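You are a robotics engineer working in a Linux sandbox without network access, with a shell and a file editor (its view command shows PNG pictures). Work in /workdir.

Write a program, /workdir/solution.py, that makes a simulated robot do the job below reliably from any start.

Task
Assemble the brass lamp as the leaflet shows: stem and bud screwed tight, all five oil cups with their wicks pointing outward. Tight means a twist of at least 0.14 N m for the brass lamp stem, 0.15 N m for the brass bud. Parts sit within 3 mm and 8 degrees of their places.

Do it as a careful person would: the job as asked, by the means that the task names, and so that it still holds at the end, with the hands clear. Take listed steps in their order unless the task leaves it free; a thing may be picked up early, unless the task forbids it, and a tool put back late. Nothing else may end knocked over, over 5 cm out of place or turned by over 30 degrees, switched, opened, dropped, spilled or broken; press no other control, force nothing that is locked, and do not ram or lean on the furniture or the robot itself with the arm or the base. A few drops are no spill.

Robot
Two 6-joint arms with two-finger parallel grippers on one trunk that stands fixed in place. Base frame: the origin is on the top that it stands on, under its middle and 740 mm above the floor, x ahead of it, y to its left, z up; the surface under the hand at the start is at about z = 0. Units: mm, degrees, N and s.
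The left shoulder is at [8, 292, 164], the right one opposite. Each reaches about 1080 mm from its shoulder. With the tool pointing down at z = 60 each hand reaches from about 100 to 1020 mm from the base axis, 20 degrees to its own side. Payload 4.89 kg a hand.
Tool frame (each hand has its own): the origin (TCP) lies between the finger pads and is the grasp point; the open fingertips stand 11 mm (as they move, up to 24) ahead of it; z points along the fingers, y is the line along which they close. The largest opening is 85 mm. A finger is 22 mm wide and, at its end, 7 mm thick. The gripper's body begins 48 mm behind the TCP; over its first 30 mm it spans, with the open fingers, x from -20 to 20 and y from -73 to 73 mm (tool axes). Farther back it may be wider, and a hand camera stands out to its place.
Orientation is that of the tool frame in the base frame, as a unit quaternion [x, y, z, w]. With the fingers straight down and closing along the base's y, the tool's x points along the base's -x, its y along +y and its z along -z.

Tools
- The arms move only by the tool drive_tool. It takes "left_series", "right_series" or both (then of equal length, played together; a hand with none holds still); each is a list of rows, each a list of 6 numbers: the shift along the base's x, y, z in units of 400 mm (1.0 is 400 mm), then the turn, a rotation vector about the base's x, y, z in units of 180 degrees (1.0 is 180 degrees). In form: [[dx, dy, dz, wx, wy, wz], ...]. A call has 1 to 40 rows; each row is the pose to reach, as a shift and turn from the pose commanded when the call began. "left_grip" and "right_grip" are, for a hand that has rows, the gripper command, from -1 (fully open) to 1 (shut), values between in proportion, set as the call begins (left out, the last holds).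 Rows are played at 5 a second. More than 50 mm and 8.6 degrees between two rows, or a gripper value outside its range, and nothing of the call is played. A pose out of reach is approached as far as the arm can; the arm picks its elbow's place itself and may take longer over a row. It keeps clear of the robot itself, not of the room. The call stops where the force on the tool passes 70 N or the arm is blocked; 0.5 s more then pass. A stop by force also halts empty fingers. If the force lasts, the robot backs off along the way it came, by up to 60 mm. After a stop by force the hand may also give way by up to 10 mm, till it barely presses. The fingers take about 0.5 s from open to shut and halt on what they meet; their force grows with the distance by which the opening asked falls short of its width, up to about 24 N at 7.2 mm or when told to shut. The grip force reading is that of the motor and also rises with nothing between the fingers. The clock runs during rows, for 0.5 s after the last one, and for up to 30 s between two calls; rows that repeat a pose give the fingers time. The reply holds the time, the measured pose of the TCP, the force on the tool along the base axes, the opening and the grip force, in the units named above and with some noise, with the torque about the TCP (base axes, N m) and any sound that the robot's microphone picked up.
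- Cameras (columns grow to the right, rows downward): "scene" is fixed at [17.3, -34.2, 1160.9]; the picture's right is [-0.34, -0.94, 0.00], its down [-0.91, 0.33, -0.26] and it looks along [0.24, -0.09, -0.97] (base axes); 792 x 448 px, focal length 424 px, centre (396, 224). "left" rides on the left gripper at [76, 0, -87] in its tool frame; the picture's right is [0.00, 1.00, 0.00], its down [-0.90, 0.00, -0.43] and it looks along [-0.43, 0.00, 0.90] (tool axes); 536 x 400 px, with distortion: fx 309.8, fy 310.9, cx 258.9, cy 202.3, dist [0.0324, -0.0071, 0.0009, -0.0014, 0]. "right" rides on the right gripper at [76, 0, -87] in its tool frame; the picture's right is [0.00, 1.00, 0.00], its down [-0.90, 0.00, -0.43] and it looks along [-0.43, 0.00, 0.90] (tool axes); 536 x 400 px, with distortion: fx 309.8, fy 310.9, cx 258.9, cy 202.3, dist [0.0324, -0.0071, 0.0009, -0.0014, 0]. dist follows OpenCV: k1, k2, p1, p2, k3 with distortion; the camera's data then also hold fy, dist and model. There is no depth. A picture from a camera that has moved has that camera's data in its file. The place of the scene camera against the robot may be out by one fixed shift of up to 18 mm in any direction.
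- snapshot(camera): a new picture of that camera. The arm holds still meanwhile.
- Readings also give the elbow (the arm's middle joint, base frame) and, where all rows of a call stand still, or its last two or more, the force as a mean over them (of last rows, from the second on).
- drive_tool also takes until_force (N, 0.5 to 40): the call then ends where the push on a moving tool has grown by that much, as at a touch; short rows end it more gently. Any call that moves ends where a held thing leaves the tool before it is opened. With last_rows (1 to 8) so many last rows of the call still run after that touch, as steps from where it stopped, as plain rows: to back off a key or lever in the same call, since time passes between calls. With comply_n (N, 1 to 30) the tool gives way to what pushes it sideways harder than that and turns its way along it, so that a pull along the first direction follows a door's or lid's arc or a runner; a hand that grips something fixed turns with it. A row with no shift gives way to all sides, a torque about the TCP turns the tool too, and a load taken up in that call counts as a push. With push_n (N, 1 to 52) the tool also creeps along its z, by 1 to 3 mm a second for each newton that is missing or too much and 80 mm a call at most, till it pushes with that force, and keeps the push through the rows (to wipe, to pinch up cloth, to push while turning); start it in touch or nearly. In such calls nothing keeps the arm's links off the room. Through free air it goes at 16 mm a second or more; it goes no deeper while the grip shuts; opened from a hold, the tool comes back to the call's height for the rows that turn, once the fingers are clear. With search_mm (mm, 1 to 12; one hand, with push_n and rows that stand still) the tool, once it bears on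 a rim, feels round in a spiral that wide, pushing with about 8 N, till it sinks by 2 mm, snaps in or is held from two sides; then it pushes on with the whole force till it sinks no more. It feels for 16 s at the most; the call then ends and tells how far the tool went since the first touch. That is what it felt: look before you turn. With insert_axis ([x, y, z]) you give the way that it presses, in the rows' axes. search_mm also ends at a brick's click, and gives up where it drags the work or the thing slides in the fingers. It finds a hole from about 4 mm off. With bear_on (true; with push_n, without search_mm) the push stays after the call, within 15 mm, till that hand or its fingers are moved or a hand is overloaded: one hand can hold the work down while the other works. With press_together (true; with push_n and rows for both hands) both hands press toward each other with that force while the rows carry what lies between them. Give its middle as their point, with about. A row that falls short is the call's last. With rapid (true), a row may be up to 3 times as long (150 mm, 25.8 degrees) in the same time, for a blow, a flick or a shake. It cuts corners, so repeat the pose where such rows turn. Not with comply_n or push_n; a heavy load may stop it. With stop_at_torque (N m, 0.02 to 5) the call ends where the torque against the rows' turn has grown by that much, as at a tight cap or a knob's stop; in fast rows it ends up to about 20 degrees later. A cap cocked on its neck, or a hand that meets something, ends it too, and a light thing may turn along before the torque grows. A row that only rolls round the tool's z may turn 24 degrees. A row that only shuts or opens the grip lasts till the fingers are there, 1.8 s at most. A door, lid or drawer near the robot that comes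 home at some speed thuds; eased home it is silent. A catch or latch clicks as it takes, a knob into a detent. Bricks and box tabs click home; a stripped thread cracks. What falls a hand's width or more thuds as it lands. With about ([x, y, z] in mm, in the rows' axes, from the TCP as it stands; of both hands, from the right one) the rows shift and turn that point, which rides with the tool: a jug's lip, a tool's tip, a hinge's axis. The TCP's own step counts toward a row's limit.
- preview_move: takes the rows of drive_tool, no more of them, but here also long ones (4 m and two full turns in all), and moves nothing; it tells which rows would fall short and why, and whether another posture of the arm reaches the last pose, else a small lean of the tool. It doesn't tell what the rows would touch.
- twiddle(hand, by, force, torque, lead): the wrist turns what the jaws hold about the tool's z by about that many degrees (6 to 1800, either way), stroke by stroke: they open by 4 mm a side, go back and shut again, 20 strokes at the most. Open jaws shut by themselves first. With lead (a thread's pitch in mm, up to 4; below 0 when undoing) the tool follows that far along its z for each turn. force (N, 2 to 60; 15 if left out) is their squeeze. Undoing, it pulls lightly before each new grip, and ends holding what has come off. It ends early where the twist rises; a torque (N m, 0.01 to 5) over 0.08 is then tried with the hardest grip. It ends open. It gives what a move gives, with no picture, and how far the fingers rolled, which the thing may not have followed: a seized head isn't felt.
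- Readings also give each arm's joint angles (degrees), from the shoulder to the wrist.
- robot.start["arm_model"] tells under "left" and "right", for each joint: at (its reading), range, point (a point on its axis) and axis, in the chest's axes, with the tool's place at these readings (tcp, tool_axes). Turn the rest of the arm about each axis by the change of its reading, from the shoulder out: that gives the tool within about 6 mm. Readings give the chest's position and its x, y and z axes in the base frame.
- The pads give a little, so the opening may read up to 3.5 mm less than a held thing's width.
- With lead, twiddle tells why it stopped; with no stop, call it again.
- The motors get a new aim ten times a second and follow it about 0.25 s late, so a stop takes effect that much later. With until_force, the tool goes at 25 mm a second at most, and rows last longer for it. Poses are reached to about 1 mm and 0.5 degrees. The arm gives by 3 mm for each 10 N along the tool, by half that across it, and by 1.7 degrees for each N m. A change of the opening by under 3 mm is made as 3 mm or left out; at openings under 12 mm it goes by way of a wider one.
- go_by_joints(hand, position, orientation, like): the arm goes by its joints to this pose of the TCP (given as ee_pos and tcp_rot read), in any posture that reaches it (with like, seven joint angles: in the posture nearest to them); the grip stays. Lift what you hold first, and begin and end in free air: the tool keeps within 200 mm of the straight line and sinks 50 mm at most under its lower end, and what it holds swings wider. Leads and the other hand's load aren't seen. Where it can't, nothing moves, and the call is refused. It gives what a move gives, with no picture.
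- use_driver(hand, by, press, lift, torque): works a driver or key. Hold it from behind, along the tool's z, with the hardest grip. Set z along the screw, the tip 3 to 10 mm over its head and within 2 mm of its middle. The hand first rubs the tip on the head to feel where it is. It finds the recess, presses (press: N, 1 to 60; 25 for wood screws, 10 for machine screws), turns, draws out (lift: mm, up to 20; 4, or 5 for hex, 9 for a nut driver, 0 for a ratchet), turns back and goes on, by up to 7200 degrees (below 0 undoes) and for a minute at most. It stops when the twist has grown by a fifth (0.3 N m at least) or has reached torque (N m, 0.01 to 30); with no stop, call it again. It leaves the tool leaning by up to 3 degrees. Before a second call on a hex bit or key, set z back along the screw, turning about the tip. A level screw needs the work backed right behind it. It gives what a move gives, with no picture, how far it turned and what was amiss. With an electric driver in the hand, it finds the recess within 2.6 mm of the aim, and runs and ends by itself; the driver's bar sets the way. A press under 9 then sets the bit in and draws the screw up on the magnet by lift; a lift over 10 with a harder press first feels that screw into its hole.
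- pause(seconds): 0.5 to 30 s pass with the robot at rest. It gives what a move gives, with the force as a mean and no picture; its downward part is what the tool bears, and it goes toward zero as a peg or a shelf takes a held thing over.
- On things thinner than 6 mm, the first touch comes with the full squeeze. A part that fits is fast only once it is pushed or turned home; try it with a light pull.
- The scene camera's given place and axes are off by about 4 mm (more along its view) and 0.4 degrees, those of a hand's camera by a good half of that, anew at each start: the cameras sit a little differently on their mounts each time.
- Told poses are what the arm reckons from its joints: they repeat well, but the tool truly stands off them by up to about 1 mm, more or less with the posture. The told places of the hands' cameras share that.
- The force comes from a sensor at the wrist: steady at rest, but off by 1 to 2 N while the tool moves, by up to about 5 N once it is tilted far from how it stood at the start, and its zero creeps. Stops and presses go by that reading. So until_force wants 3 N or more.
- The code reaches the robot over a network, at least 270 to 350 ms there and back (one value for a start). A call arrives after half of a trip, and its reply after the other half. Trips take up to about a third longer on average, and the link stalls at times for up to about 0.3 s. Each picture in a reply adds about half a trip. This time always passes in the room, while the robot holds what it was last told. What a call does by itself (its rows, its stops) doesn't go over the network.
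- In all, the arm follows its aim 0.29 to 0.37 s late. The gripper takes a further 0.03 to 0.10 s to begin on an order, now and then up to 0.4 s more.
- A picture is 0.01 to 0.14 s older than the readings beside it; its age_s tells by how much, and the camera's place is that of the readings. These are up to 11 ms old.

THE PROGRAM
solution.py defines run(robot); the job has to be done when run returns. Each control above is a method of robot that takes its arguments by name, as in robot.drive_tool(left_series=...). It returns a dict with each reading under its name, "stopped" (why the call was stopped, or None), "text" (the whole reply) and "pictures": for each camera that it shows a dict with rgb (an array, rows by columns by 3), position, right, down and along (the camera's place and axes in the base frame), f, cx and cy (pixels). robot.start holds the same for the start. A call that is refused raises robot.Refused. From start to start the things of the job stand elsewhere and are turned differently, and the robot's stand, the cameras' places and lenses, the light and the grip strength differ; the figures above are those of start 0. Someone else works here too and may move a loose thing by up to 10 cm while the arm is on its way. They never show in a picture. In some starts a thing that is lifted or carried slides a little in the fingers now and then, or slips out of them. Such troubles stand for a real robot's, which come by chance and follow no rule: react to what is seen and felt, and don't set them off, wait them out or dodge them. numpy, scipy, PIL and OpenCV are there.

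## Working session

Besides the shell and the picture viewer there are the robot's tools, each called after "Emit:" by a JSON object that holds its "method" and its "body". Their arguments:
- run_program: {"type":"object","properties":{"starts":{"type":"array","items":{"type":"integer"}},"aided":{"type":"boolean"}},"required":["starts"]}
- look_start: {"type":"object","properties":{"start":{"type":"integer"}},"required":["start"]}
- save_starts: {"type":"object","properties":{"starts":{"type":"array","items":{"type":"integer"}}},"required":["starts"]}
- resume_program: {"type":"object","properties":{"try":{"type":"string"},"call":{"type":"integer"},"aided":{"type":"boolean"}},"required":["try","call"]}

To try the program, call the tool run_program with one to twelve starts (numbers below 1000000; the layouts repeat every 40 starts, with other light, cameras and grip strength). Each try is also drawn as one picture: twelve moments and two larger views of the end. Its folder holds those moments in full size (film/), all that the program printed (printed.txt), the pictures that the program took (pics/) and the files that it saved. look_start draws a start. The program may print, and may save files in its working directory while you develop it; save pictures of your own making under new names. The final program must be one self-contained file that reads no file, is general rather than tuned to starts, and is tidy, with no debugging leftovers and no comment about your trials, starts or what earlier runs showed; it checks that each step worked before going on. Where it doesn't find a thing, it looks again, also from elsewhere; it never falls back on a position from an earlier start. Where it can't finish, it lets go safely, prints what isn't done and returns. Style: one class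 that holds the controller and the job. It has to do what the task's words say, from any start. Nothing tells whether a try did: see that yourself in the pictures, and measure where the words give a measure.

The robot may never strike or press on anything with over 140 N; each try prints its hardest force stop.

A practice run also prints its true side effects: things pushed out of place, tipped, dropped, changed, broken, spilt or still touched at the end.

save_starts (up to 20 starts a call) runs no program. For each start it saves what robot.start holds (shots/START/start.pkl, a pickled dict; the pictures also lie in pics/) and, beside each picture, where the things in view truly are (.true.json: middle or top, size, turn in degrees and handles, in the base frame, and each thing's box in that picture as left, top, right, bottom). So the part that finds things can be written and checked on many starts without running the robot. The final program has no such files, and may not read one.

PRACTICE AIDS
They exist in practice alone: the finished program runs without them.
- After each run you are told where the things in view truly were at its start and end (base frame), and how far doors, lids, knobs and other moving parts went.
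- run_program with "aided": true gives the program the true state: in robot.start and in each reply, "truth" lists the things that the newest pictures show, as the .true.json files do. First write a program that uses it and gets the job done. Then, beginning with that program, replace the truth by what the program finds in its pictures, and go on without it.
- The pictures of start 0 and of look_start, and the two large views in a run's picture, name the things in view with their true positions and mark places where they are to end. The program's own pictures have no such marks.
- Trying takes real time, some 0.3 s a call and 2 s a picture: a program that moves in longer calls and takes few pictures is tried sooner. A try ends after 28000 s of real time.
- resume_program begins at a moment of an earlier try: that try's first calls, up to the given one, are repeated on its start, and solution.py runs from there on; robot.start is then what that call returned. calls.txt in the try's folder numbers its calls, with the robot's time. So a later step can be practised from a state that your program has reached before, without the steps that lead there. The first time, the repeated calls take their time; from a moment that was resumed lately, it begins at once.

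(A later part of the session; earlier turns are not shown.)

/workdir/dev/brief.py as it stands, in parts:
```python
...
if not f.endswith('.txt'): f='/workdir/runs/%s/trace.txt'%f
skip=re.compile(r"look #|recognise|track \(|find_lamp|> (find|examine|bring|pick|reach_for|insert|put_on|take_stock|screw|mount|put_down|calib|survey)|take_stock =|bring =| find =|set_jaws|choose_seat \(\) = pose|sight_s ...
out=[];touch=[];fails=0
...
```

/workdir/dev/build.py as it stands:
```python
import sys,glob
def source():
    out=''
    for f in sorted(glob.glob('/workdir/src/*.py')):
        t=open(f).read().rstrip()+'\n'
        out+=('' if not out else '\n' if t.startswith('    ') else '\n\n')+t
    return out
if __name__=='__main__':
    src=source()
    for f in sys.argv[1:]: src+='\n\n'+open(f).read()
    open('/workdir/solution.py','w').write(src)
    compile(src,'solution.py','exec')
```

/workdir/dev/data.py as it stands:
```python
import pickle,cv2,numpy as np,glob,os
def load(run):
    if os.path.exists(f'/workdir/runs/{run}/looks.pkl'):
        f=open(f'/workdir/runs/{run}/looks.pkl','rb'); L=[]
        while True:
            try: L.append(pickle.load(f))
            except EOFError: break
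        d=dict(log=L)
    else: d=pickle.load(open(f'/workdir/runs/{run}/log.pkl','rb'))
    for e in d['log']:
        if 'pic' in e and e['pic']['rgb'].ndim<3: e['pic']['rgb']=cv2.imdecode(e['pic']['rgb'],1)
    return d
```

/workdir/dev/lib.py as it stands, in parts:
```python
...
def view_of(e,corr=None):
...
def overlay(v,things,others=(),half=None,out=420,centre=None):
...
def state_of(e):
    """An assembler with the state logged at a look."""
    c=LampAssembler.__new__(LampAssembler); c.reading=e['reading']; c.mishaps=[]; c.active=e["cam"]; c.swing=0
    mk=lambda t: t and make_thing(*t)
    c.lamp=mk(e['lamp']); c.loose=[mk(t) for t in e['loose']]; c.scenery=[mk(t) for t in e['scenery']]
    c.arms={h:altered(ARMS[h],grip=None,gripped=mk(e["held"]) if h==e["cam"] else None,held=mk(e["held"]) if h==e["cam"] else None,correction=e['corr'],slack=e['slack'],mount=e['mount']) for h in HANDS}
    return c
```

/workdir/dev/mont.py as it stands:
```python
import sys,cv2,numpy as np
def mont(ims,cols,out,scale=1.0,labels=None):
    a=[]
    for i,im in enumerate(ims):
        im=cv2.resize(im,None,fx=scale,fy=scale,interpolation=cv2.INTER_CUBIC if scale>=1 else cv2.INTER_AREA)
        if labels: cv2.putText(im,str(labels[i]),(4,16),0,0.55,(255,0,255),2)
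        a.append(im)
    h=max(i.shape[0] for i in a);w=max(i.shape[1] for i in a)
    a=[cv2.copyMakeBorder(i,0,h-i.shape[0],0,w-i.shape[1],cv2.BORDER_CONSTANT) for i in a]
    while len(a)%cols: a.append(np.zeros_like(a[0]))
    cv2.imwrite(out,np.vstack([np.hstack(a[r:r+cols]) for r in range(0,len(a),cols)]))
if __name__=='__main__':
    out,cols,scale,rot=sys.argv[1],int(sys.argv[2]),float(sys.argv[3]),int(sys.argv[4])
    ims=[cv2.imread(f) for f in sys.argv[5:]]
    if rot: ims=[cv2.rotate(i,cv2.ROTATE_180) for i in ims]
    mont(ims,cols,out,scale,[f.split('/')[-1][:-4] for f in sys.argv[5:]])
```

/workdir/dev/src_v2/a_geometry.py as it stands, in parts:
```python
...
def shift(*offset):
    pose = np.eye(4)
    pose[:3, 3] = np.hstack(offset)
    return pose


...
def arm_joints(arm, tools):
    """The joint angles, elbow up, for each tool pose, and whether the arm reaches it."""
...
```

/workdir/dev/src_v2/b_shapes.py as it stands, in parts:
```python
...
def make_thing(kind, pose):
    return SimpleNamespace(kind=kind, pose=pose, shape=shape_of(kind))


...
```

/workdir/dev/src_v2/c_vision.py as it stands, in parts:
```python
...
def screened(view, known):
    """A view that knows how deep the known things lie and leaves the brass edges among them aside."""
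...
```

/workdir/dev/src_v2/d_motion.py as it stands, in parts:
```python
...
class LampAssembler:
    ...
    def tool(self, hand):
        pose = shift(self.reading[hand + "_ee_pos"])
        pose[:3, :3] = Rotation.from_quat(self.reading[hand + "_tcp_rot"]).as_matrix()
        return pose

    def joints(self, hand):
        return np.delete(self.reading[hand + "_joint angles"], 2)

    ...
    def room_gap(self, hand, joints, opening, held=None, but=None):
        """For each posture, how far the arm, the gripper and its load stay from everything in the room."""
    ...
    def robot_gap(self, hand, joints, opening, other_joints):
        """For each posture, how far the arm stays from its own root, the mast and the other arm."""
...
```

View /workdir/runs/020_start8/film.png

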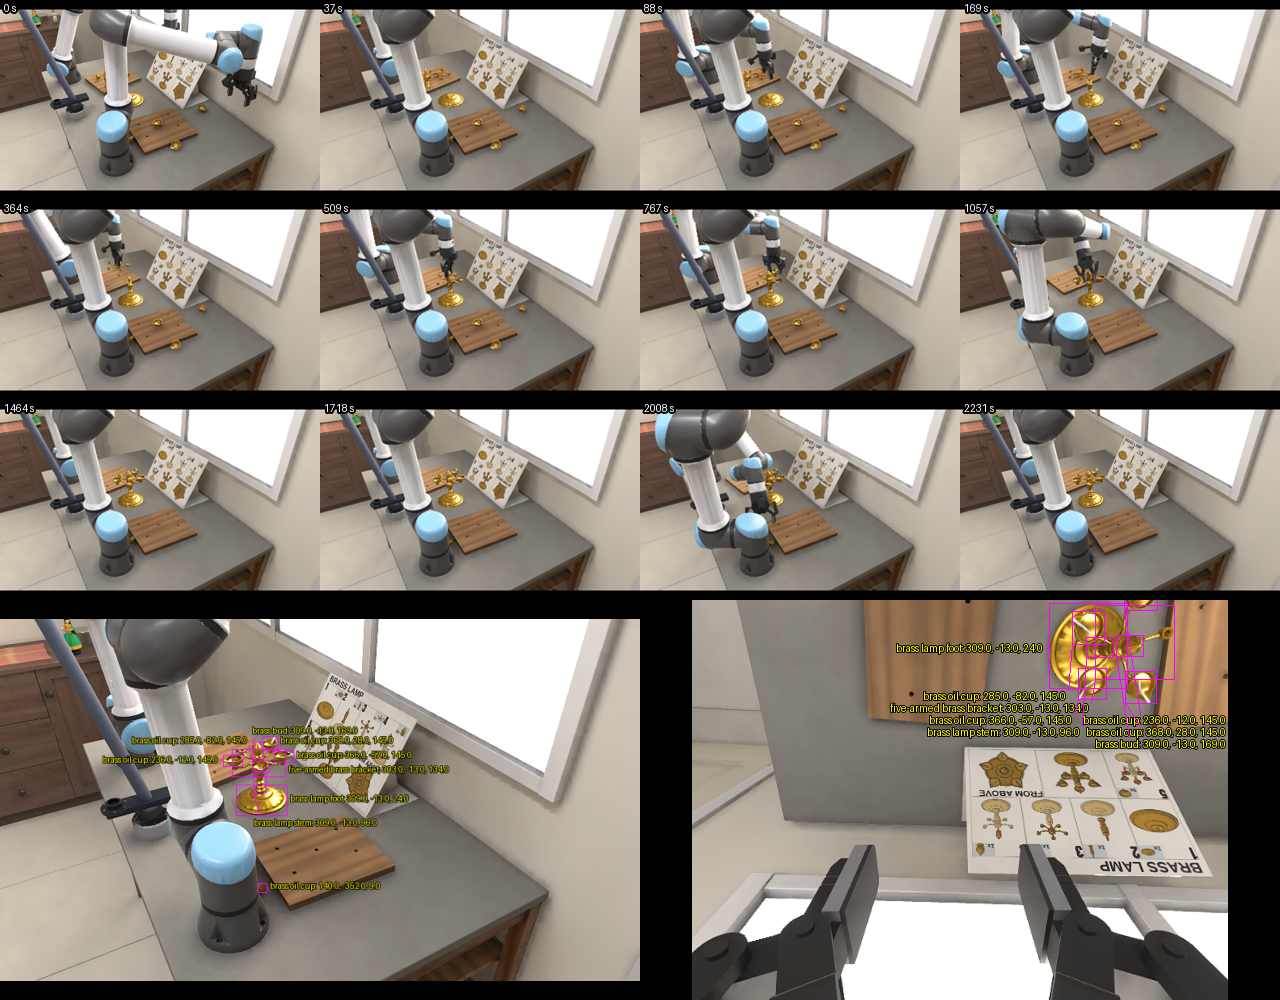

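```bash
cd /workdir && sed -i 's/|put_down =|/|put_down =|track_held (left|right)|track_held = True|misfit: socket . aside [0-9]{2}|misfit \\(\\) = socket . aside [0-9]{2}|mount = True|/' dev/brief.py && for s in 9 22 28 15 24; do echo "== $s"; python3 dev/brief.py 020_start$s | grep -v -E "misfit|twiddle|screw = True|pitch 0 w(30|26)" | cut -c1-105; done
```

```text
== 9
65 calibrate = None
89 calibrate = None
127 examine = stem[249.2 143. 19.9] L0.0 Y1.5 <err [-0.8 1. -0.1]>
127 plan: plan(left sw0 cost 2 pitch 15 w30 op48 lamp_seats)
158 insert = True  touch 112.5
171 examine = stem[291.7 -14.4 40.8] L0.1 Y6.2 <err [-1.3 0.6 -0.2]>
320 examine = stem[290.4 -13.3 36.1] L0.1 Y0.4 <err [-1.6 0.7 0.1]>
332 examine = bracket[374.1 221.8 19.4] L0.1 Y39.9 <err [-1.3 1.4 -0.6] -0>
374 insert = True  touch 175.2 157.6
385 examine = bracket[290. -13.4 120.5] L0.0 Y36.0 <err [-1.4 0.6 -0.5] -0>
397 examine = bud[241.5 252.7 20. ] L0.0 Y-6.9 <err [-1.5 0.7 -0. ]>
397 plan: plan(left sw0 cost 2 pitch 15 w26 op44 lamp_seats)
428 insert = True  touch 184.3
441 examine = bud[290.4 -13.2 152.1] L0.0 Y-0.7 <err [-1.6 0.8 0.1]>
586 examine = bud[290.4 -13.6 147.3] L0.0 Y2.2 <err [-1.6 0.4 0.3]>
602 examine = cup[263.5 -176.5 1.5] L47.4 Y134.6 <truth [262.0, -164.0, 9.0] tilt 47>
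602 plan: None
602 plan: plan(right sw0 cost 27 pitch -45 w42 op58 table_seats)
654 examine = cup[411.3 -31.1 -0.1] L0.0 Y134.7 <err [0.1 0.1 -0.1] -0>  touch 37.9
654 plan: plan(right sw0 cost 4 pitch 0 w42 op58 lamp_seats)
692 insert = True  touch 163.1
703 examine = cup[270.4 50.6 129.8] L0.0 Y108.2 <err [-0.1 -0.1 -0.2] -1>
718 examine = cup[455. 42.3 -0. ] L0.0 Y-105.4 <err [-0.2 -0.1 -0. ] 1>
718 plan: plan(right sw0 cost 1 pitch 0 w42 op58 lamp_seats)
760 insert = True  touch 172.8 172.7 164.0
771 examine = cup[271.3 -79.1 129.8] L0.0 Y-107.1 <err [-0.1 0.7 -0.2] 1>
785 examine = cup[439.2 -114.5 -0.2] L0.0 Y-30.6 <err [0. 0.1 -0.2] 0>
785 plan: plan(right sw0 cost 3 pitch 0 w42 op58 lamp_seats)
826 insert = True  touch 171.8 173.9 163.0
837 examine = cup[346.7 -54. 129.8] L0.0 Y-35.1 <err [0.3 0.4 -0.2] 1>
849 examine = cup[128.1 -111.6 -0.2] L0.0 Y96.8 <err [0.5 -0.2 -0.2] -0>
849 plan: plan(right sw0 cost 2 pitch 0 w42 op58 lamp_seats)
887 insert = True  touch 163.3
898 examine = cup[346.7 26.1 129.9] L0.0 Y36.8 <err [0.3 -0.2 -0.1] -0>
910 examine = cup[328.7 -292.6 9.1] L0.0 Y-176.9 <err [0.2 0.2 0.1] 0>
910 plan: plan(right sw0 cost 5 pitch 0 w42 op58 lamp_seats)
944 insert = True  touch 168.5
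956 examine = cup[223.7 -14.9 130.2] L0.0 Y-173.9 <err [0.2 -0.4 0.2] 0>
956 plan: plan(right sw0 cost 1 pitch 0 w42 op58 lamp_seats)
995 insert = True  touch 163.0
1007 examine = cup[223.9 -14.6 130.1] L0.0 Y-174.2 <err [0.4 -0. 0.1] -0>
1007 plan: plan(right sw0 cost 1 pitch 0 w42 op58 lamp_seats)
1049 insert = True  touch 173.0 163.4
1062 examine = cup[223.4 -14.4 130.1] L0.0 Y179.7 <err [-0.1 -0.4 0.1] -0>
1062 > inspect
1077 inspect = None
1077 choose_seat: None
== 22
55 calibrate = None
79 calibrate = None
118 examine = stem[228.1 113.5 20.6] L0.0 Y1.5 <err [0.1 0.5 0.6]>
118 plan: plan(left sw0 cost 3 pitch 15 w30 op48 lamp_seats)
152 insert = True  touch 112.7
166 examine = stem[268.5 -150.2 39.2] L0.1 Y-15.5 <err [-0.5 -0.2 -1.8]>
316 examine = stem[268.4 -149. 36. ] L0.0 Y-6.0 <err [0.4 1. 0. ]>
327 examine = None
356 examine = bracket[347.1 201.5 20.1] L0.0 Y44.1 <err [-0.2 0.6 0.1] 0>
394 insert = True  touch 163.4
407 examine = bracket[268.4 -149.7 121.2] L0.1 Y36.3 <err [-0. 0.3 0.2] 0>
420 examine = bud[212.7 222.6 20.2] L0.0 Y-16.8 <err [0.7 0.6 0.2]>
420 plan: plan(left sw0 cost 2 pitch 15 w26 op44 lamp_seats)
458 insert = True  touch 189.1 189.0 184.9
471 examine = bud[268.7 -149.5 152.1] L0.0 Y-0.6 <err [0.7 0.5 0.1]>
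618 examine = bud[268.6 -149.3 146.9] L0.0 Y2.7 <err [0.6 0.7 -0.1]>
633 examine = cup[436.7 -224.4 -0.2] L0.0 Y-48.1 <err [0.7 0.2 -0.2] -0>
633 plan: plan(left sw0 cost 0 pitch 0 w42 op58 lamp_seats)
668 insert = True  touch 163.5
679 examine = cup[324.1 -109.4 130.1] L0.0 Y35.6 <err [0.7 0.2 0.1] -0>
710 examine = cup[55.7 -237.3 -0.2] L0.0 Y-150.7 <err [0.8 0.5 -0.2] 0>
710 plan: plan(right sw0 cost 31 pitch 30 w42 op58 lamp_seats)
748 insert = True  touch 171.9
760 examine = cup[200.5 -150. 130. ] L0.0 Y179.9 <err [1. 0. 0.] -0>
772 examine = cup[333. -394.1 9.1] L0.0 Y-178.8 <err [0.5 -0.2 0.1] 0>
772 plan: plan(right sw0 cost 6 pitch 0 w42 op58 lamp_seats)
806 insert = True  touch 168.0
818 examine = cup[247.4 -215.4 130.1] L0.0 Y-107.9 <err [1. -0.7 0.1] 0>
828 examine = cup[189.7 -476.6 1.5] L47.5 Y166.6 <truth [181.0, -472.0, 14.0] tilt 47>
828 plan: None
828 plan: plan(right sw0 cost 92 pitch 90 w42 op58 table_seats)
852 track_held = False
880 examine = cup[382.8 -25.6 2.1] L47.5 Y103.3 <truth [372.0, -28.0, 14.0] tilt 47>  touch 29.0
880 plan: plan(left sw0 cost 30 pitch -45 w42 op58 lamp_seats)
903 play (left, [11]) = False | [359.8, -32.7, 76.5] F [-0.2, -0.9, -0.3] op 0.0 e tool; the commanded po
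903 pick = False
912 examine = None
930 examine = cup[496.2 -440. -0.4] L7.0 Y-159.0 <err [-2. -0.6 2.6] 0>
930 plan: plan(right sw0 cost 2 pitch 0 w42 op58 lamp_seats)
968 insert = True  touch 162.6
979 examine = cup[323.9 -191. 130.1] L0.0 Y-35.9 <err [0.5 -0.6 0.1] 0>
1038 examine = cup[365.4 -36.6 1.7] L46.8 Y72.0 <truth [372.0, -24.0, 9.0] tilt 47>
1038 plan: plan(right sw0 cost 11 pitch -15 w42 op58 lamp_seats)
1073 insert = True  touch 168.0
1084 examine = cup[247.5 -85.8 130.3] L0.0 Y107.7 <err [0.1 -0.5 0.3] -0>
1084 > inspect
1103 inspect = None
1103 choose_seat: None
== 28
58 calibrate = None
83 calibrate = None
121 examine = stem[240.3 90.1 20.1] L0.1 Y-4.5 <err [0.3 -0.9 0.1]>
121 plan: plan(left sw0 cost 2 pitch 15 w30 op48 lamp_seats)
154 insert = True  touch 112.8
167 examine = stem[325.6 -156.1 41. ] L0.1 Y2.6 <err [1.6 -1.1 -0. ]>
321 examine = stem[325. -154.6 36. ] L0.1 Y-1.6 <err [1. -0.6 0. ]>
333 examine = bracket[370.9 159.4 19.8] L0.0 Y35.8 <err [0.5 -0.6 -0.2] -0>
370 insert = True  touch 158.1
382 examine = bracket[325.2 -154.2 120.9] L0.0 Y35.9 <err [0.8 -0.2 -0.1] -0>
395 examine = bud[240.8 200. 20.1] L0.0 Y0.1 <err [0.8 -1. 0.1]>
426 insert = True  touch 184.9
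438 examine = bud[324.8 -154.7 152.1] L0.0 Y-8.9 <err [0.8 -0.7 0.1]>
586 examine = bud[324.7 -154.6 146.9] L0.0 Y6.8 <err [0.7 -0.6 -0.1]>
597 examine = cup[331.4 -395.5 8.6] L0.0 Y-179.8 <err [0.9 -0.5 -0.4] 0>
597 plan: plan(left sw0 cost 13 pitch 0 w42 op58 lamp_seats)
632 insert = True  touch 168.2
643 examine = cup[304.5 -89.1 129.3] L0.0 Y108.2 <err [1.1 -0.8 -0.7] 0>
681 examine = cup[30.8 -194.3 -0.7] L0.0 Y66.8 <err [0.6 -1.2 -0.7] 1>
681 plan: plan(right sw0 cost 10 pitch 15 w42 op58 lamp_seats)
717 insert = True  touch 161.7
730 examine = cup[378.5 -113.3 129.7] L0.0 Y36.2 <err [-0.8 0.4 -0.3] 0>
744 examine = cup[552.1 -418.7 0.2] L0.0 Y-74.7 <err [-0.8 -0. 0.2] 0>
744 plan: plan(right sw0 cost 1 pitch 0 w42 op58 lamp_seats)
778 insert = True  touch 163.3
790 examine = cup[378.5 -193.9 129.7] L0.0 Y-35.3 <err [-0.8 0.4 -0.3] 1>
807 examine = cup[171.9 -515. 1.9] L43.5 Y179.0 <truth [161.0, -518.0, 9.0] tilt 47>
807 plan: None
807 plan: plan(right sw0 cost 71 pitch 75 w42 op51 table_seats)
816 reach_for = False
816 pick = False
828 examine = cup[174. -515.7 2. ] L47.5 Y-162.5 <truth [161.0, -518.0, 9.0] tilt 47>
828 plan: None
828 plan: plan(right sw0 cost 74 pitch 75 w42 op51 table_seats)
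883 examine = cup[169.9 -122.2 1.3] L46.9 Y-90.7 <truth [167.0, -135.0, 9.0] tilt 47>  touch 35.2
883 plan: plan(left sw1 cost 43 pitch -30 w42 op58 lamp_seats)
970 insert = True  touch 177.2 177.5 175.4 177.3 177.1 176.3 ..12
992 examine = cup[304.4 -218.3 129.9] L0.0 Y-106.3 <err [1.1 -0.6 -0.1] 1>
1013 examine = cup[304.7 -550.3 2.4] L47.7 Y21.5 <truth [307.0, -560.0, 14.0] tilt 47>
1013 plan: plan(right sw0 cost 25 pitch -30 w42 op58 lamp_seats)
1054 insert = True  touch 166.9
1065 examine = cup[255.6 -153.2 130.2] L0.0 Y179.4 <err [-0.9 -0.2 0.2] -1>
1065 > inspect
1080 inspect = None
1080 choose_seat: None
== 15
65 calibrate = None
89 calibrate = None
127 examine = stem[205.4 215.5 20. ] L0.2 Y-0.4 <err [-0.6 1.5 -0. ]>
127 plan: plan(left sw0 cost 2 pitch 15 w30 op48 lamp_seats)
160 insert = True  touch 111.8
172 examine = stem[287.7 -28.8 40.9] L0.1 Y-3.3 <err [-0.3 1.2 -0.1]>
323 examine = stem[286.8 -28.7 35.9] L0.1 Y0.3 <err [-0.2 1.3 -0.1]>
334 examine = bracket[347.7 251.8 19.8] L0.2 Y22.0 <err [-1.5 1.4 -0.2] -0>
372 insert = True  touch 157.7
383 examine = bracket[287.2 -28.4 120.8] L0.1 Y36.0 <err [0.3 1.7 -0.2] -0>
394 examine = bud[231.1 321.1 21.6] L0.0 Y-2.7 <err [-0.9 0.1 1.6]>
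394 plan: plan(left sw0 cost 3 pitch 15 w26 op44 lamp_seats)
426 insert = True  touch 186.0
438 examine = bud[286.5 -28.8 152.4] L0.0 Y-0.2 <err [-0.5 1.2 0.4]>
583 examine = bud[286.6 -29.1 146.8] L0.0 Y-0.3 <err [-0.4 0.9 -0.2]>
595 examine = cup[315.4 -180.8 1.7] L46.9 Y177.8 <truth [302.0, -177.0, 9.0] tilt 47>
595 plan: None
595 plan: None
595 > drag cup[315.4 -180.8 1.7] L46.9 Y177.8 <truth [302.0, -177.0, 9.0] tilt 47>
615 play (left, [12]) = False | [312.2, -143.5, 52.4] F [1.4, 0.3, 0.6] op 0.0  touch 60.9
618 drag = True
628 examine = None
644 examine = cup[152.4 -138.6 -0.2] L0.0 Y-125.9 <err [0.7 0.8 -0.2] 1>
644 plan: plan(right sw0 cost 0 pitch 0 w42 op58 lamp_seats)
679 insert = True  touch 163.9
690 examine = cup[267.5 -93.7 130.2] L0.0 Y-107.7 <err [1.1 1. 0.2] 0>
701 examine = cup[331.6 -294.2 9. ] L0.0 Y-179.6 <err [1.1 0.8 0. ] 0>
701 plan: plan(right sw0 cost 5 pitch 0 w42 op58 lamp_seats)
734 insert = True  touch 168.6
746 examine = cup[219.2 -28.4 130.2] L0.0 Y-179.9 <err [0.7 1.6 0.2] 0>
761 examine = cup[416.5 -344.5 9. ] L0.0 Y-179.5 <err [1. 0.5 -0. ] 1>
761 plan: plan(right sw0 cost 5 pitch 0 w42 op58 lamp_seats)
806 insert = True  touch 178.6 179.8 169.1
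818 examine = cup[343.2 -68.4 130.3] L0.0 Y-34.5 <err [0.9 1. 0.3] 2>
828 examine = cup[409.3 -439.5 2. ] L47.2 Y-109.5 <truth [400.0, -451.0, 9.0] tilt 47>
828 plan: plan(right sw0 cost 31 pitch -30 w42 op58 lamp_seats)
881 insert = True  touch 180.2 171.3
892 examine = cup[267.1 36.6 130.4] L0.0 Y111.4 <err [0.5 1.8 0.4] 0>
950 examine = cup[312.7 -178.9 2.4] L47.8 Y-170.9 <truth [299.0, -174.0, 9.0] tilt 47>
950 plan: None
950 plan: None
950 > drag cup[312.7 -178.9 2.4] L47.8 Y-170.9 <truth [299.0, -174.0, 9.0] tilt 47>
971 drag = True  touch 61.6
981 examine = cup[306.9 -159.9 2.2] L47.3 Y177.0 <truth [292.0, -159.0, 9.0] tilt 47>
981 plan: plan(right sw0 cost 38 pitch 0 w42 op51 lamp_seats)
999 reach_for = False  touch 31.4
999 pick = False
999 travel (right, pose[304.7 -173.8 97.1] tilt 28, 85.0) = False | [235.7, -148.6, 68.3] F [-2.5, 0.5, 0
1014 examine = cup[306.8 -159.9 2.1] L47.0 Y177.3 <truth [292.0, -159.0, 9.0] tilt 47>
1014 plan: plan(right sw0 cost 68 pitch 0 w42 op51 lamp_seats)
1032 travel (right, pose[341.9 12.3 254. ] tilt 1) = False | [243.0, -150.4, 67.8] F [-2.1, 0.6, -0.3] op
1032 travel (right, pose[341.9 12.3 254. ] tilt 1) = False | [243.0, -150.4, 67.8] F [-2.1, 0.6, -0.3] op
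   ... 3 failed moves
1032 put_on_lamp = False
1075 examine = cup[170.6 -119.8 0.2] L0.0 Y179.3 <err [1.1 1.2 0.2] 0>  touch 43.7
1075 plan: plan(right sw0 cost 6 pitch 0 w42 op58 lamp_seats)
1114 insert = True  touch 163.0
1127 examine = cup[342.5 11.5 129.9] L0.0 Y37.8 <err [1.1 1.3 -0.1] -0>
1127 > inspect
1142 inspect = None
1142 choose_seat: None
== 24
66 calibrate = None
90 calibrate = None
128 examine = stem[239.6 139.1 20.1] L0.0 Y2.7 <err [-0.4 0.1 0.1]>
128 plan: plan(left sw0 cost 2 pitch 15 w30 op48 lamp_seats)
161 insert = True  touch 112.6
174 examine = stem[309.6 -66.4 41.2] L0.1 Y4.4 <err [-1.4 0.6 0.2]>
323 examine = stem[308.7 -65.1 35.9] L0.1 Y2.2 <err [-1.3 0.9 -0.1]>
334 examine = bracket[349.7 237.4 20. ] L0.0 Y49.5 <err [-1.5 1. -0. ] 1>
373 insert = True  touch 162.0
384 examine = bracket[308.4 -65.3 121.5] L0.0 Y36.3 <err [-1. 0.7 0.5] 0>
397 examine = bud[214. 246.2 20.4] L0.0 Y2.8 <err [-1. 0.2 0.4]>
397 plan: plan(left sw0 cost 2 pitch 15 w26 op44 lamp_seats)
418 track_held = False
418 sight_seat: None
421 track_held = False
421 sight_seat: None
423 track_held = False
423 sight_seat: None
423 put_on_lamp = False
452 examine = bud[170. 0.3 -0.2] L0.0 Y-6.2 <err [-1. 0.3 -0.2]>  touch 33.3
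486 insert = True  touch 184.7
497 examine = bud[308.8 -65.5 151.7] L0.0 Y-8.3 <err [-1.2 0.5 -0.3]>
644 examine = bud[308.5 -65.4 145.8] L0.0 Y-1.4 <err [-1.5 0.6 -1.2]>
656 examine = cup[361. -236.6 1.8] L47.0 Y61.0 <truth [366.0, -224.0, 9.0] tilt 47>
656 plan: plan(right sw0 cost 17 pitch -30 w42 op58 lamp_seats)
698 insert = True  touch 166.4
709 examine = cup[290.9 -1. 129.5] L4.3 Y108.4 <err [2.3 1.2 -0.5] -3>
721 examine = cup[198.8 -235.9 2.3] L47.7 Y26.8 <truth [201.0, -223.0, 10.0] tilt 47>
721 plan: plan(right sw0 cost 25 pitch -15 w42 op58 lamp_seats)
756 insert = True  touch 172.3
768 examine = cup[365.9 -26.4 130.3] L0.0 Y36.0 <err [1.5 0.3 0.3] -0>
779 examine = cup[331.6 -346.7 9.1] L0.0 Y-178.5 <err [1.1 -0.8 0.1] 0>
779 plan: plan(right sw0 cost 5 pitch 0 w42 op58 lamp_seats)
828 insert = True  touch 177.5 178.9 176.8 177.9 167.9
839 examine = cup[289.8 -130.2 130. ] L0.0 Y-107.6 <err [1.4 0.6 0. ] 0>
861 examine = cup[170.2 -350.8 -0. ] L0.0 Y-76.1 <err [0.2 -0.2 -0. ] 1>
861 plan: plan(left sw0 cost 61 pitch -15 w51 op66 lamp_seats)
901 insert = True  touch 182.5 171.7
912 examine = cup[363.1 -104.9 130. ] L0.0 Y-36.4 <err [-1.3 0.3 -0. ] 1>
1004 examine = cup[487.5 -445.6 1.8] L47.1 Y26.1 <truth [500.0, -442.0, 9.0] tilt 47>
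1004 plan: plan(right sw0 cost 12 pitch -15 w42 op58 lamp_seats)
1048 insert = True  touch 178.0 179.2 168.3
1058 examine = cup[241.9 -66.6 130.3] L0.0 Y179.5 <err [1.4 -0.6 0.3] -0>
1058 > inspect
1079 inspect = None
1079 choose_seat: None
```

```bash
cd /workdir && grep -h -B1 "examine = " runs/020_start8/trace.txt | grep recognise | awk '$1>860' | cut -c1-130; echo; for s in 9 22 28 15 24; do grep -h -B1 "examine = " runs/020_start$s/trace.txt | grep recognise | sed -E 's/.*= ([a-z]+)\[.*q ([0-9.]+) e ([-0-9]+).*/\1 \2 \3/' | tr '\n' ';'; echo; done
```

```text
 869  100    recognise () = cup[ 170.1 -345.4    2.4] lean 47.4 yaw 94.4 q 0.40 e 86 <truth [164.0, -332.0, 9.0] tilt 47>
 929  103    recognise () = cup[ 168.2 -341.    25. ] lean 72.7 yaw 110.2 q 0.20 e 13 <truth [164.0, -336.0, 9.0] tilt 47>
 955  104    recognise () = cup[ 599.9 -309.5    0.8] lean 0.0 yaw -103.3 q 0.46 e 137 <err [-0.1  0.2  0.8] -0>
1002  108    recognise () = cup[361.9 -54.2 130. ] lean 0.0 yaw -36.2 q 0.41 e 75 <err [-0.5  0.1 -0. ] 1>
1016  110    recognise () = cup[ 341.8 -462.     2.4] lean 47.0 yaw 160.7 q 0.51 e 139 <truth [330.0, -467.0, 9.0] tilt 47>
1075  115    recognise () = cup[286.4 -78.  130. ] lean 0.0 yaw -107.8 q 0.51 e 116 <err [-0.  -0.3 -0. ] 0>
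1133  125    recognise () = cup[ 168.2 -349.7    0. ] lean 48.3 yaw 94.2 q 0.35 e 80 <truth [164.0, -336.0, 9.0] tilt 47>
1192  127    recognise () = cup[ 169.1 -341.    13.2] lean 62.3 yaw 90.7 q 0.21 e 18 <truth [164.0, -336.0, 9.0] tilt 47>
1238  131    recognise () = cup[ 168.3 -349.5   -0.2] lean 47.6 yaw 94.1 q 0.36 e 81 <truth [164.0, -336.0, 9.0] tilt 47>
1296  133    recognise () = cup[ 168.5 -336.3    8.1] lean 37.5 yaw 94.0 q 0.22 e 20 <truth [164.0, -336.0, 9.0] tilt 47>
1334  136    recognise () = cup[ 168.3 -350.     1.9] lean 48.2 yaw 92.8 q 0.43 e 109 <truth [164.0, -336.0, 9.0] tilt 47>
1393  138    recognise () = cup[ 168.2 -342.    16.9] lean 63.7 yaw 86.1 q 0.25 e 28 <truth [165.0, -337.0, 9.0] tilt 47>
1433  141    recognise () = cup[ 168.5 -350.8    1.8] lean 48.5 yaw 92.9 q 0.40 e 98 <truth [165.0, -337.0, 9.0] tilt 47>
1470  144    recognise () = cup[ 163.7 -338.5   11.1] lean 34.0 yaw 97.6 q 0.12 e -18 <truth [165.0, -339.0, 9.0] tilt 47>
1502  148    recognise () = cup[ 169.9 -353.     1.3] lean 47.2 yaw 91.9 q 0.41 e 99 <truth [165.0, -339.0, 9.0] tilt 47>
1588  157    recognise () = cup[ 162.1 -357.6    1.3] lean 48.2 yaw 102.8 q 0.40 e 92 <truth [162.0, -343.0, 8.0] tilt 47>
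1622  160    recognise () = cup[ 154.2 -349.4   24.4] lean 77.3 yaw 37.4 q 0.26 e 23 <truth [149.0, -344.0, 9.0] tilt 47>
1664  163    recognise () = cup[ 152.  -335.8   42.3] lean 88.1 yaw 21.7 q 0.10 e -13 <truth [149.0, -344.0, 9.0] tilt 47>
1694  166    recognise () = cup[ 149.4 -358.6   -0.3] lean 45.8 yaw 61.3 q 0.43 e 67 <truth [149.0, -344.0, 9.0] tilt 47>
1727  168    recognise () = cup[ 153.8 -350.8   35.8] lean 94.6 yaw -9.4 q 0.28 e 21 <truth [149.0, -352.0, 9.0] tilt 47>
1770  173    recognise () = cup[ 146.5 -364.8    2.1] lean 45.7 yaw 70.7 q 0.39 e 76 <truth [149.0, -352.0, 9.0] tilt 47>
1830  176    recognise () = cup[ 148.8 -361.    24. ] lean 82.8 yaw 27.8 q 0.29 e 27 <truth [149.0, -353.0, 9.0] tilt 47>
1870  180    recognise () = cup[ 146.5 -367.8    0.8] lean 47.5 yaw 71.1 q 0.48 e 85 <truth [149.0, -353.0, 9.0] tilt 47>
1960  190    recognise () = cup[ 149.2 -369.2    1.5] lean 48.1 yaw 69.7 q 0.40 e 59 <truth [149.0, -355.0, 9.0] tilt 47>
2008  192    recognise () = cup[ 150.  -360.9   33.5] lean 89.7 yaw -1.1 q 0.23 e 14 <truth [150.0, -357.0, 9.0] tilt 47>
2046  197    recognise () = cup[ 144.6 -371.7    0.9] lean 47.6 yaw 86.7 q 0.41 e 74 <truth [150.0, -357.0, 9.0] tilt 47>
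2084  200    recognise () = cup[ 135.3 -351.7   11.7] lean 50.8 yaw 102.6 q 0.15 e -3 <truth [149.0, -358.0, 9.0] tilt 47>
2116  203    recognise () = cup[ 143.4 -371.9   -0.2] lean 48.1 yaw 90.6 q 0.37 e 59 <truth [149.0, -358.0, 9.0] tilt 47>
2164  206    recognise () = cup[ 130.6 -340.6    2.2] lean 48.7 yaw -129.2 q 0.21 e 14 <truth [140.0, -351.0, 9.0] tilt 47>
2196  209    recognise () = cup[ 129.9 -363.8    0.9] lean 48.4 yaw 83.7 q 0.39 e 54 <truth [140.0, -351.0, 9.0] tilt 47>

stem 0.50 189;stem 0.40 102;stem 0.41 107;bracket 0.43 321;bracket 0.51 319;bud 0.47 53;bud 0.39 31;bud 0.37 29;cup 0.52 136;cup 0.53 166;cup 0.51 123;cup 0.50 156;cup 0.50 105;cup 0.50 155;cup 0.42 81;cup 0.54 172;cup 0.41 96;cup 0.47 139;cup 0.49 116;cup 0.49 116;cup 0.50 122;
stem 0.46 172;stem 0.22 28;stem 0.36 85;bracket 0.19 33;bracket 0.36 242;bracket 0.48 315;bud 0.43 47;bud 0.33 23;bud 0.34 27;cup 0.50 152;cup 0.45 96;cup 0.48 136;cup 0.43 85;cup 0.50 152;cup 0.49 105;cup 0.41 45;cup 0.41 103;cup 0.12 -14;cup 0.48 146;cup 0.42 80;cup 0.47 130;cup 0.47 114;
stem 0.50 188;stem 0.41 107;stem 0.44 123;bracket 0.38 263;bracket 0.52 352;bud 0.50 65;bud 0.39 32;bud 0.33 24;cup 0.45 128;cup 0.44 90;cup 0.49 149;cup 0.47 116;cup 0.51 165;cup 0.41 87;cup 0.35 34;cup 0.41 43;cup 0.41 110;cup 0.45 110;cup 0.52 116;cup 0.42 94;
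stem 0.45 151;stem 0.34 80;stem 0.38 90;bracket 0.42 304;bracket 0.49 311;bud 0.49 63;bud 0.31 19;bud 0.34 23;cup 0.45 114;cup 0.19 5;cup 0.49 150;cup 0.50 105;cup 0.46 136;cup 0.50 107;cup 0.47 141;cup 0.41 77;cup 0.48 146;cup 0.52 148;cup 0.45 108;cup 0.54 147;cup 0.49 149;cup 0.46 140;cup 0.45 109;
stem 0.40 135;stem 0.27 49;stem 0.31 65;bracket 0.30 172;bracket 0.40 229;bud 0.35 33;bud 0.37 36;bud 0.33 25;bud 0.31 21;cup 0.41 103;cup 0.36 77;cup 0.43 116;cup 0.49 123;cup 0.39 104;cup 0.45 88;cup 0.40 72;cup 0.33 65;cup 0.37 72;cup 0.42 86;
```

```bash
cd /workdir && awk '$1>=981 && $1<=1076' runs/020_start15/trace.txt | cut -c1-170 | grep -v "look #"; echo; awk '$1>=410 && $1<=424' runs/020_start24/trace.txt | cut -c1-150; echo;  awk '$1>=925 && $1<=1000' runs/020_start9/trace.txt | cut -c1-150 | grep -E "fit|track |set_jaws|recog|look"
```

```text
 981  121    recognise () = cup[ 306.9 -159.9    2.2] lean 47.3 yaw 177.0 q 0.54 e 147 <truth [292.0, -159.0, 9.0] tilt 47>
 981  121   examine = cup[ 306.9 -159.9    2.2] lean 47.3 yaw 177.0 <truth [292.0, -159.0, 9.0] tilt 47>
 981  121  find = cup[ 306.9 -159.9    2.2] lean 47.3 yaw 177.0 <truth [292.0, -159.0, 9.0] tilt 47>
 981  121  misfit () = socket 0 aside 175.5 above -126.3 turned 142.5
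 981  121  > bring cup[ 306.9 -159.9    2.2] lean 47.3 yaw 177.0 <truth [292.0, -159.0, 9.0] tilt 47>
 981  122   plan () = plan(right sw0 cost 38 pitch 0 w42 op51 lamp_seats)
 981  122   > pick cup[ 306.9 -159.9    2.2] lean 47.3 yaw 177.0 <truth [292.0, -159.0, 9.0] tilt 47>, plan(right sw0 cost 38 pitch 0 w42 op51 lamp_seats)
 981  122    > reach_for cup[ 306.9 -159.9    2.2] lean 47.3 yaw 177.0 <truth [292.0, -159.0, 9.0] tilt 47>, plan(right sw0 cost 38 pitch 0 w42 op51 lamp_seats), (2,2,2,1
 991  122     fit = cup[ 306.9 -159.8    1.7] lean 47.0 yaw 176.7 q 0.40 e 109 <truth [292.0, -159.0, 9.0] tilt 47>
 997  122     play (right, [17]) = False | [276.7, -155.2, 31.4] F [-2.1, 0.0, 0.7] op 51.2 es on the row's line, as far along as the tool got
 999  122    reach_for = False
 999  122   pick = False
 999  122  bring = True
 999  122  > find cup
 999  122   > examine cup[ 306.9 -159.9    2.2] lean 47.3 yaw 177.0 <truth [292.0, -159.0, 9.0] tilt 47>
 999  125    route (right, pose[ 304.7 -173.8   97.1] tilt 28, 85.0) = None
 999  125    travel (right, pose[ 304.7 -173.8   97.1] tilt 28, 85.0) = False | [235.7, -148.6, 68.3] F [-2.5, 0.5, 0.7] op 51.2 
1014  129    recognise () = cup[ 306.8 -159.9    2.1] lean 47.0 yaw 177.3 q 0.49 e 149 <truth [292.0, -159.0, 9.0] tilt 47>
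1014  129   examine = cup[ 306.8 -159.9    2.1] lean 47.0 yaw 177.3 <truth [292.0, -159.0, 9.0] tilt 47>
1014  129  find = cup[ 306.8 -159.9    2.1] lean 47.0 yaw 177.3 <truth [292.0, -159.0, 9.0] tilt 47>
1014  129  misfit () = socket 0 aside 175.6 above -126.4 turned 142.6
1014  129  > bring cup[ 306.8 -159.9    2.1] lean 47.0 yaw 177.3 <truth [292.0, -159.0, 9.0] tilt 47>
1014  131   plan () = plan(right sw0 cost 68 pitch 0 w42 op51 lamp_seats)
1014  131   > pick cup[ 306.8 -159.9    2.1] lean 47.0 yaw 177.3 <truth [292.0, -159.0, 9.0] tilt 47>, plan(right sw0 cost 68 pitch 0 w42 op51 lamp_seats)
1014  131    > reach_for cup[ 306.8 -159.9    2.1] lean 47.0 yaw 177.3 <truth [292.0, -159.0, 9.0] tilt 47>, plan(right sw0 cost 68 pitch 0 w42 op51 lamp_seats), (2,2,2,1
1019  131     fit = cup[ 306.8 -159.8    2.1] lean 46.7 yaw 178.0 q 0.43 e 123 <truth [292.0, -159.0, 9.0] tilt 47>
1025  131    reach_for = True
1027  131    set_jaws (right, 0) = None | [275.3, -155.4, 32.4] F [-2.3, 0.5, 4.6] op 41.2 
1032  131   pick = True
1032  131   > track_held right, view
1032  131    fit = cup[24.5  0.8 35.8] lean 145.8 yaw -17.6 q 0.45 e 105
1032  131   track_held = True
1032  131   > put_on_lamp right
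1032  131    choose_seat () = pose[342.2  11.7 128.9] tilt 180
1032  137    route (right, pose[341.9  12.3 254. ] tilt 1, 41.2) = None
1032  137    travel (right, pose[341.9  12.3 254. ] tilt 1) = False | [243.0, -150.4, 67.8] F [-2.1, 0.6, -0.3] op 41.2 
1032  137    choose_seat () = pose[342.2  11.7 128.9] tilt 180
1032  143    route (right, pose[341.9  12.3 254. ] tilt 1, 41.2) = None
1032  143    travel (right, pose[341.9  12.3 254. ] tilt 1) = False | [243.0, -150.4, 67.8] F [-2.1, 0.6, -0.3] op 41.2 
1032  143    choose_seat () = pose[342.2  11.7 128.9] tilt 180
1032  149    route (right, pose[341.9  12.3 254. ] tilt 1, 41.2) = None
1032  149    travel (right, pose[341.9  12.3 254. ] tilt 1) = False | [243.0, -150.4, 67.8] F [-2.1, 0.6, -0.3] op 41.2 
1032  149   put_on_lamp = False
1032  149   > put_down right
1032  149    choose_seat () = pose[ 170. -120.    0.] tilt 180
1062  152    play (right, [27]) = False | [170.4, -120.5, 43.7] F [0.9, 0.0, 0.0] op 41.2 es on the row's line, as far along as the tool got
1064  152    set_jaws (right, 51) = None | [170.4, -120.6, 43.7] F [0.8, -0.4, -0.6] op 50.8 
1066  152   put_down = None
1066  152  bring = True
1066  152  > find cup
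1066  152   > examine cup[ 170.3 -119.6    0.3] lean 0.2 yaw 179.8 <truth [260.0, -154.0, 44.0] tilt 47>
1075  154    recognise () = cup[ 170.6 -119.8    0.2] lean 0.0 yaw 179.3 q 0.46 e 140 <err [1.1 1.2 0.2] 0>
1075  154   examine = cup[ 170.6 -119.8    0.2] lean 0.0 yaw 179.3 <err [1.1 1.2 0.2] 0>
1075  154  find = cup[ 170.6 -119.8    0.2] lean 0.0 yaw 179.3 <err [1.1 1.2 0.2] 0>
1075  154  misfit () = socket 0 aside 216.4 above -128.5 turned 143.1
1075  154  > bring cup[ 170.6 -119.8    0.2] lean 0.0 yaw 179.3 <err [1.1 1.2 0.2] 0>
1075  154   plan () = plan(right sw0 cost 6 pitch 0 w42 op58 lamp_seats)
1075  154   > pick cup[ 170.6 -119.8    0.2] lean 0.0 yaw 179.3 <err [1.1 1.2 0.2] 0>, plan(right sw0 cost 6 pitch 0 w42 op58 lamp_seats)
1075  154    > reach_for cup[ 170.6 -119.8    0.2] lean 0.0 yaw 179.3 <err [1.1 1.2 0.2] 0>, plan(right sw0 cost 6 pitch 0 w42 op58 lamp_seats), (2,2,2,1,1,1)

 414   66   pick = True
 414   66   look #36 left pose[229.  242.8 114.3] tilt 15
 414   66   > track_held left, view
 414   66    fit = bud[16.5  0.8 28.2] lean 156.5 yaw 164.0 q 0.42 e 33
 414   66   track_held = True
 414   66   > put_on_lamp left
 414   66    choose_seat () = pose[308.6 -65.2 147. ] tilt 180
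 418   66    look #37 left pose[311.2 -69.1 206.9] tilt 15
 418   66    > track_held left, view
 418   67     fit = bud[16.1 -0.2 28.2] lean 156.6 yaw 163.7 q 0.13 e -3
 418   67     track () = bud[17.4  0.6 28.2] lean 156.3 yaw 164.1 q 0.19 e 2
 418   67    track_held = False
 418   67    sight_seat () = None
 418   67    choose_seat () = pose[308.6 -65.2 147. ] tilt 180
 421   67    look #38 left pose[310.3 -68.7 207.6] tilt 15
 421   67    > track_held left, view
 421   67     fit = bud[16.1 -0.2 28.2] lean 156.6 yaw 163.6 q 0.13 e -2
 421   67     track () = bud[17.4  0.6 28.2] lean 156.2 yaw 164.1 q 0.19 e 2
 421   67    track_held = False
 421   67    sight_seat () = None
 421   67    choose_seat () = pose[308.6 -65.2 147. ] tilt 180
 423   68    look #39 left pose[310.9 -70.  207. ] tilt 15
 423   68    > track_held left, view
 423   68     fit = bud[16.1 -0.1 28.2] lean 156.6 yaw 163.7 q 0.12 e -3
 423   68     track () = bud[16.8 -0.2 28.5] lean 156.7 yaw 163.6 q 0.19 e 2
 423   68    track_held = False
 423   68    sight_seat () = None
 423   68   put_on_lamp = False
 423   68   > put_down left
 423   68    choose_seat () = pose[170.   0.   0.] tilt 180

 927  103   look #83 right pose[ 329.8 -292.6  110. ] tilt 1
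 927  103    fit = cup[22.4  0.4 31.2] lean 145.0 yaw -0.1 q 0.45 e 109
 931  103    look #84 right pose[224.8 -15.  249.4] tilt 0
 931  103     fit = cup[22.   0.3 31.3] lean 145.4 yaw -0.2 q 0.32 e 31
 931  104     track () = cup[21.8  0.5 31.6] lean 146.4 yaw -5.7 q 0.40 e 44
 931  104    track () = lamp8[291.9 -14.5  -0.2] lean 0.1 yaw 36.4 q 0.38 e 502 <err [-0.1 -0.5 -0.2]>
 937  104    look #85 right pose[224.7 -14.7 191.6] tilt 0
 937  104     fit = cup[22.   0.4 31.3] lean 145.5 yaw 0.0 q 0.33 e 32
 937  105     track () = cup[21.9  0.4 31.4] lean 145.8 yaw -7.1 q 0.45 e 56
 937  105    track () = lamp8[291.7 -14.1  -0.2] lean 0.1 yaw 36.3 q 0.48 e 377 <err [-0.3 -0.1 -0.2]>
 946  105    set_jaws (right, 58) = None | [223.9, -14.5, 168.5] F [-0.9, 0.2, 0.3] op 58.1 
 951  105    look #86 right pose[224.1 -13.6 233.3] tilt 14
 956  106    look #87 right pose[223.8 -14.3 233.1] tilt 15
 956  107    track () = lamp8[291.9 -14.5  -0.1] lean 0.1 yaw 36.4 q 0.41 e 614 <err [-0.1 -0.5 -0.1]>
 956  108    recognise () = cup[223.7 -14.9 130.2] lean 0.0 yaw -173.9 q 0.49 e 116 <err [ 0.2 -0.4  0.2] 0>
 956  108  misfit () = socket 2 aside 0.1 above 0.4 turned 5.7
 967  108     look #88 right pose[223.5 -15.2 223.5] tilt 0
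 967  108     fit = cup[223.6 -14.5 130. ] lean 0.7 yaw -174.1 q 0.31 e 44 <err [0.2 0.1 0. ] -0>
 975  108    set_jaws (right, 0) = None | [223.5, -14.3, 163.0] F [-1.4, 0.4, 0.8] op 41.6 
 980  108   look #89 right pose[224.2 -14.6 226.1] tilt 1
 980  108    fit = cup[19.3  0.3 26.7] lean 143.8 yaw -0.3 q 0.39 e 41
 980  109    track () = cup[19.2  0.4 27.1] lean 144.0 yaw -0.9 q 0.44 e 51
 983  109    look #90 right pose[223.7 -14.7 243.9] tilt 0
 983  109     fit = cup[19.2  0.3 26.7] lean 143.8 yaw -0.3 q 0.42 e 42
 983  109    track () = lamp8[291.7 -14.3  -0.3] lean 0.1 yaw 36.2 q 0.36 e 441 <err [-0.3 -0.3 -0.3]>
 989  109    look #91 right pose[223.3 -14.7 185.6] tilt 0
 989  110     fit = cup[19.3  0.3 26.7] lean 143.8 yaw -0.1 q 0.40 e 41
 989  110    track () = lamp8[291.7 -14.5  -0.3] lean 0.1 yaw 36.2 q 0.48 e 336 <err [-0.3 -0.5 -0.3]>
 997  110    set_jaws (right, 58) = None | [223.7, -14.5, 163.0] F [-1.0, 0.1, 1.2] op 57.5 
```

```bash
cd /workdir && cat > /tmp/v1.py <<'EOF'
exec(open('/workdir/dev/lib.py').read())
ims=[]
for run,idx in (('020_start24',(36,37)),('020_start9',(83,85,89,91))):
    L=load(run)['log']
    for i in idx:
        e=L[i]; v=view_of(e,e['corr']); h=make_thing(e['held'][0],v.tool@e['held'][1])
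        ims.append(overlay(screened(v,[make_thing(*e['lamp'])]),[h],half=45))
cv2.imwrite('/tmp/a.png',np.vstack([np.hstack(ims[:3]),np.hstack(ims[3:])]))
L=load('020_start15')['log']
i=[k for k,e in enumerate(L) if e['held'] and 1025<e['reading']['time']<1040][0]
c=state_of(L[i]); h='right'; print(c.joints(h), c.robot_gap(h,c.joints(h),41,c.joints('left')), c.room_gap(h,c.joints(h),41,c.arms[h].held))
for dz in (0,20,40,80,120,160):
    j,ok=arm_joints(c.arms[h],shift(0,0,dz)@c.tool(h)); print(dz,ok,j[0],c.robot_gap(h,j,41,c.joints('left')), c.room_gap(h,j,41,c.arms[h].held))
EOF
python3 /tmp/v1.py
```

```text
[ 61.4  10.8 155.8 186.2 133.3  72.6] [51.5] [19.08]
0 [ True] [ 61.53  10.86 155.72 186.16 133.39  72.74] [51.99] [19.08]
20 [ True] [ 61.53   4.67 154.96 179.21 133.39  72.74] [55.72] [10.36]
40 [ True] [ 61.53  -1.05 153.91 172.44 133.39  72.74] [61.49] [1.68]
80 [ True] [ 61.53 -10.8  151.05 159.83 133.39  72.74] [78.04] [0.]
120 [ True] [ 61.53 -18.21 147.39 148.75 133.39  72.74] [94.6] [8.4]
160 [ True] [ 61.53 -23.56 143.14 139.15 133.39  72.74] [98.33] [41.62]
```

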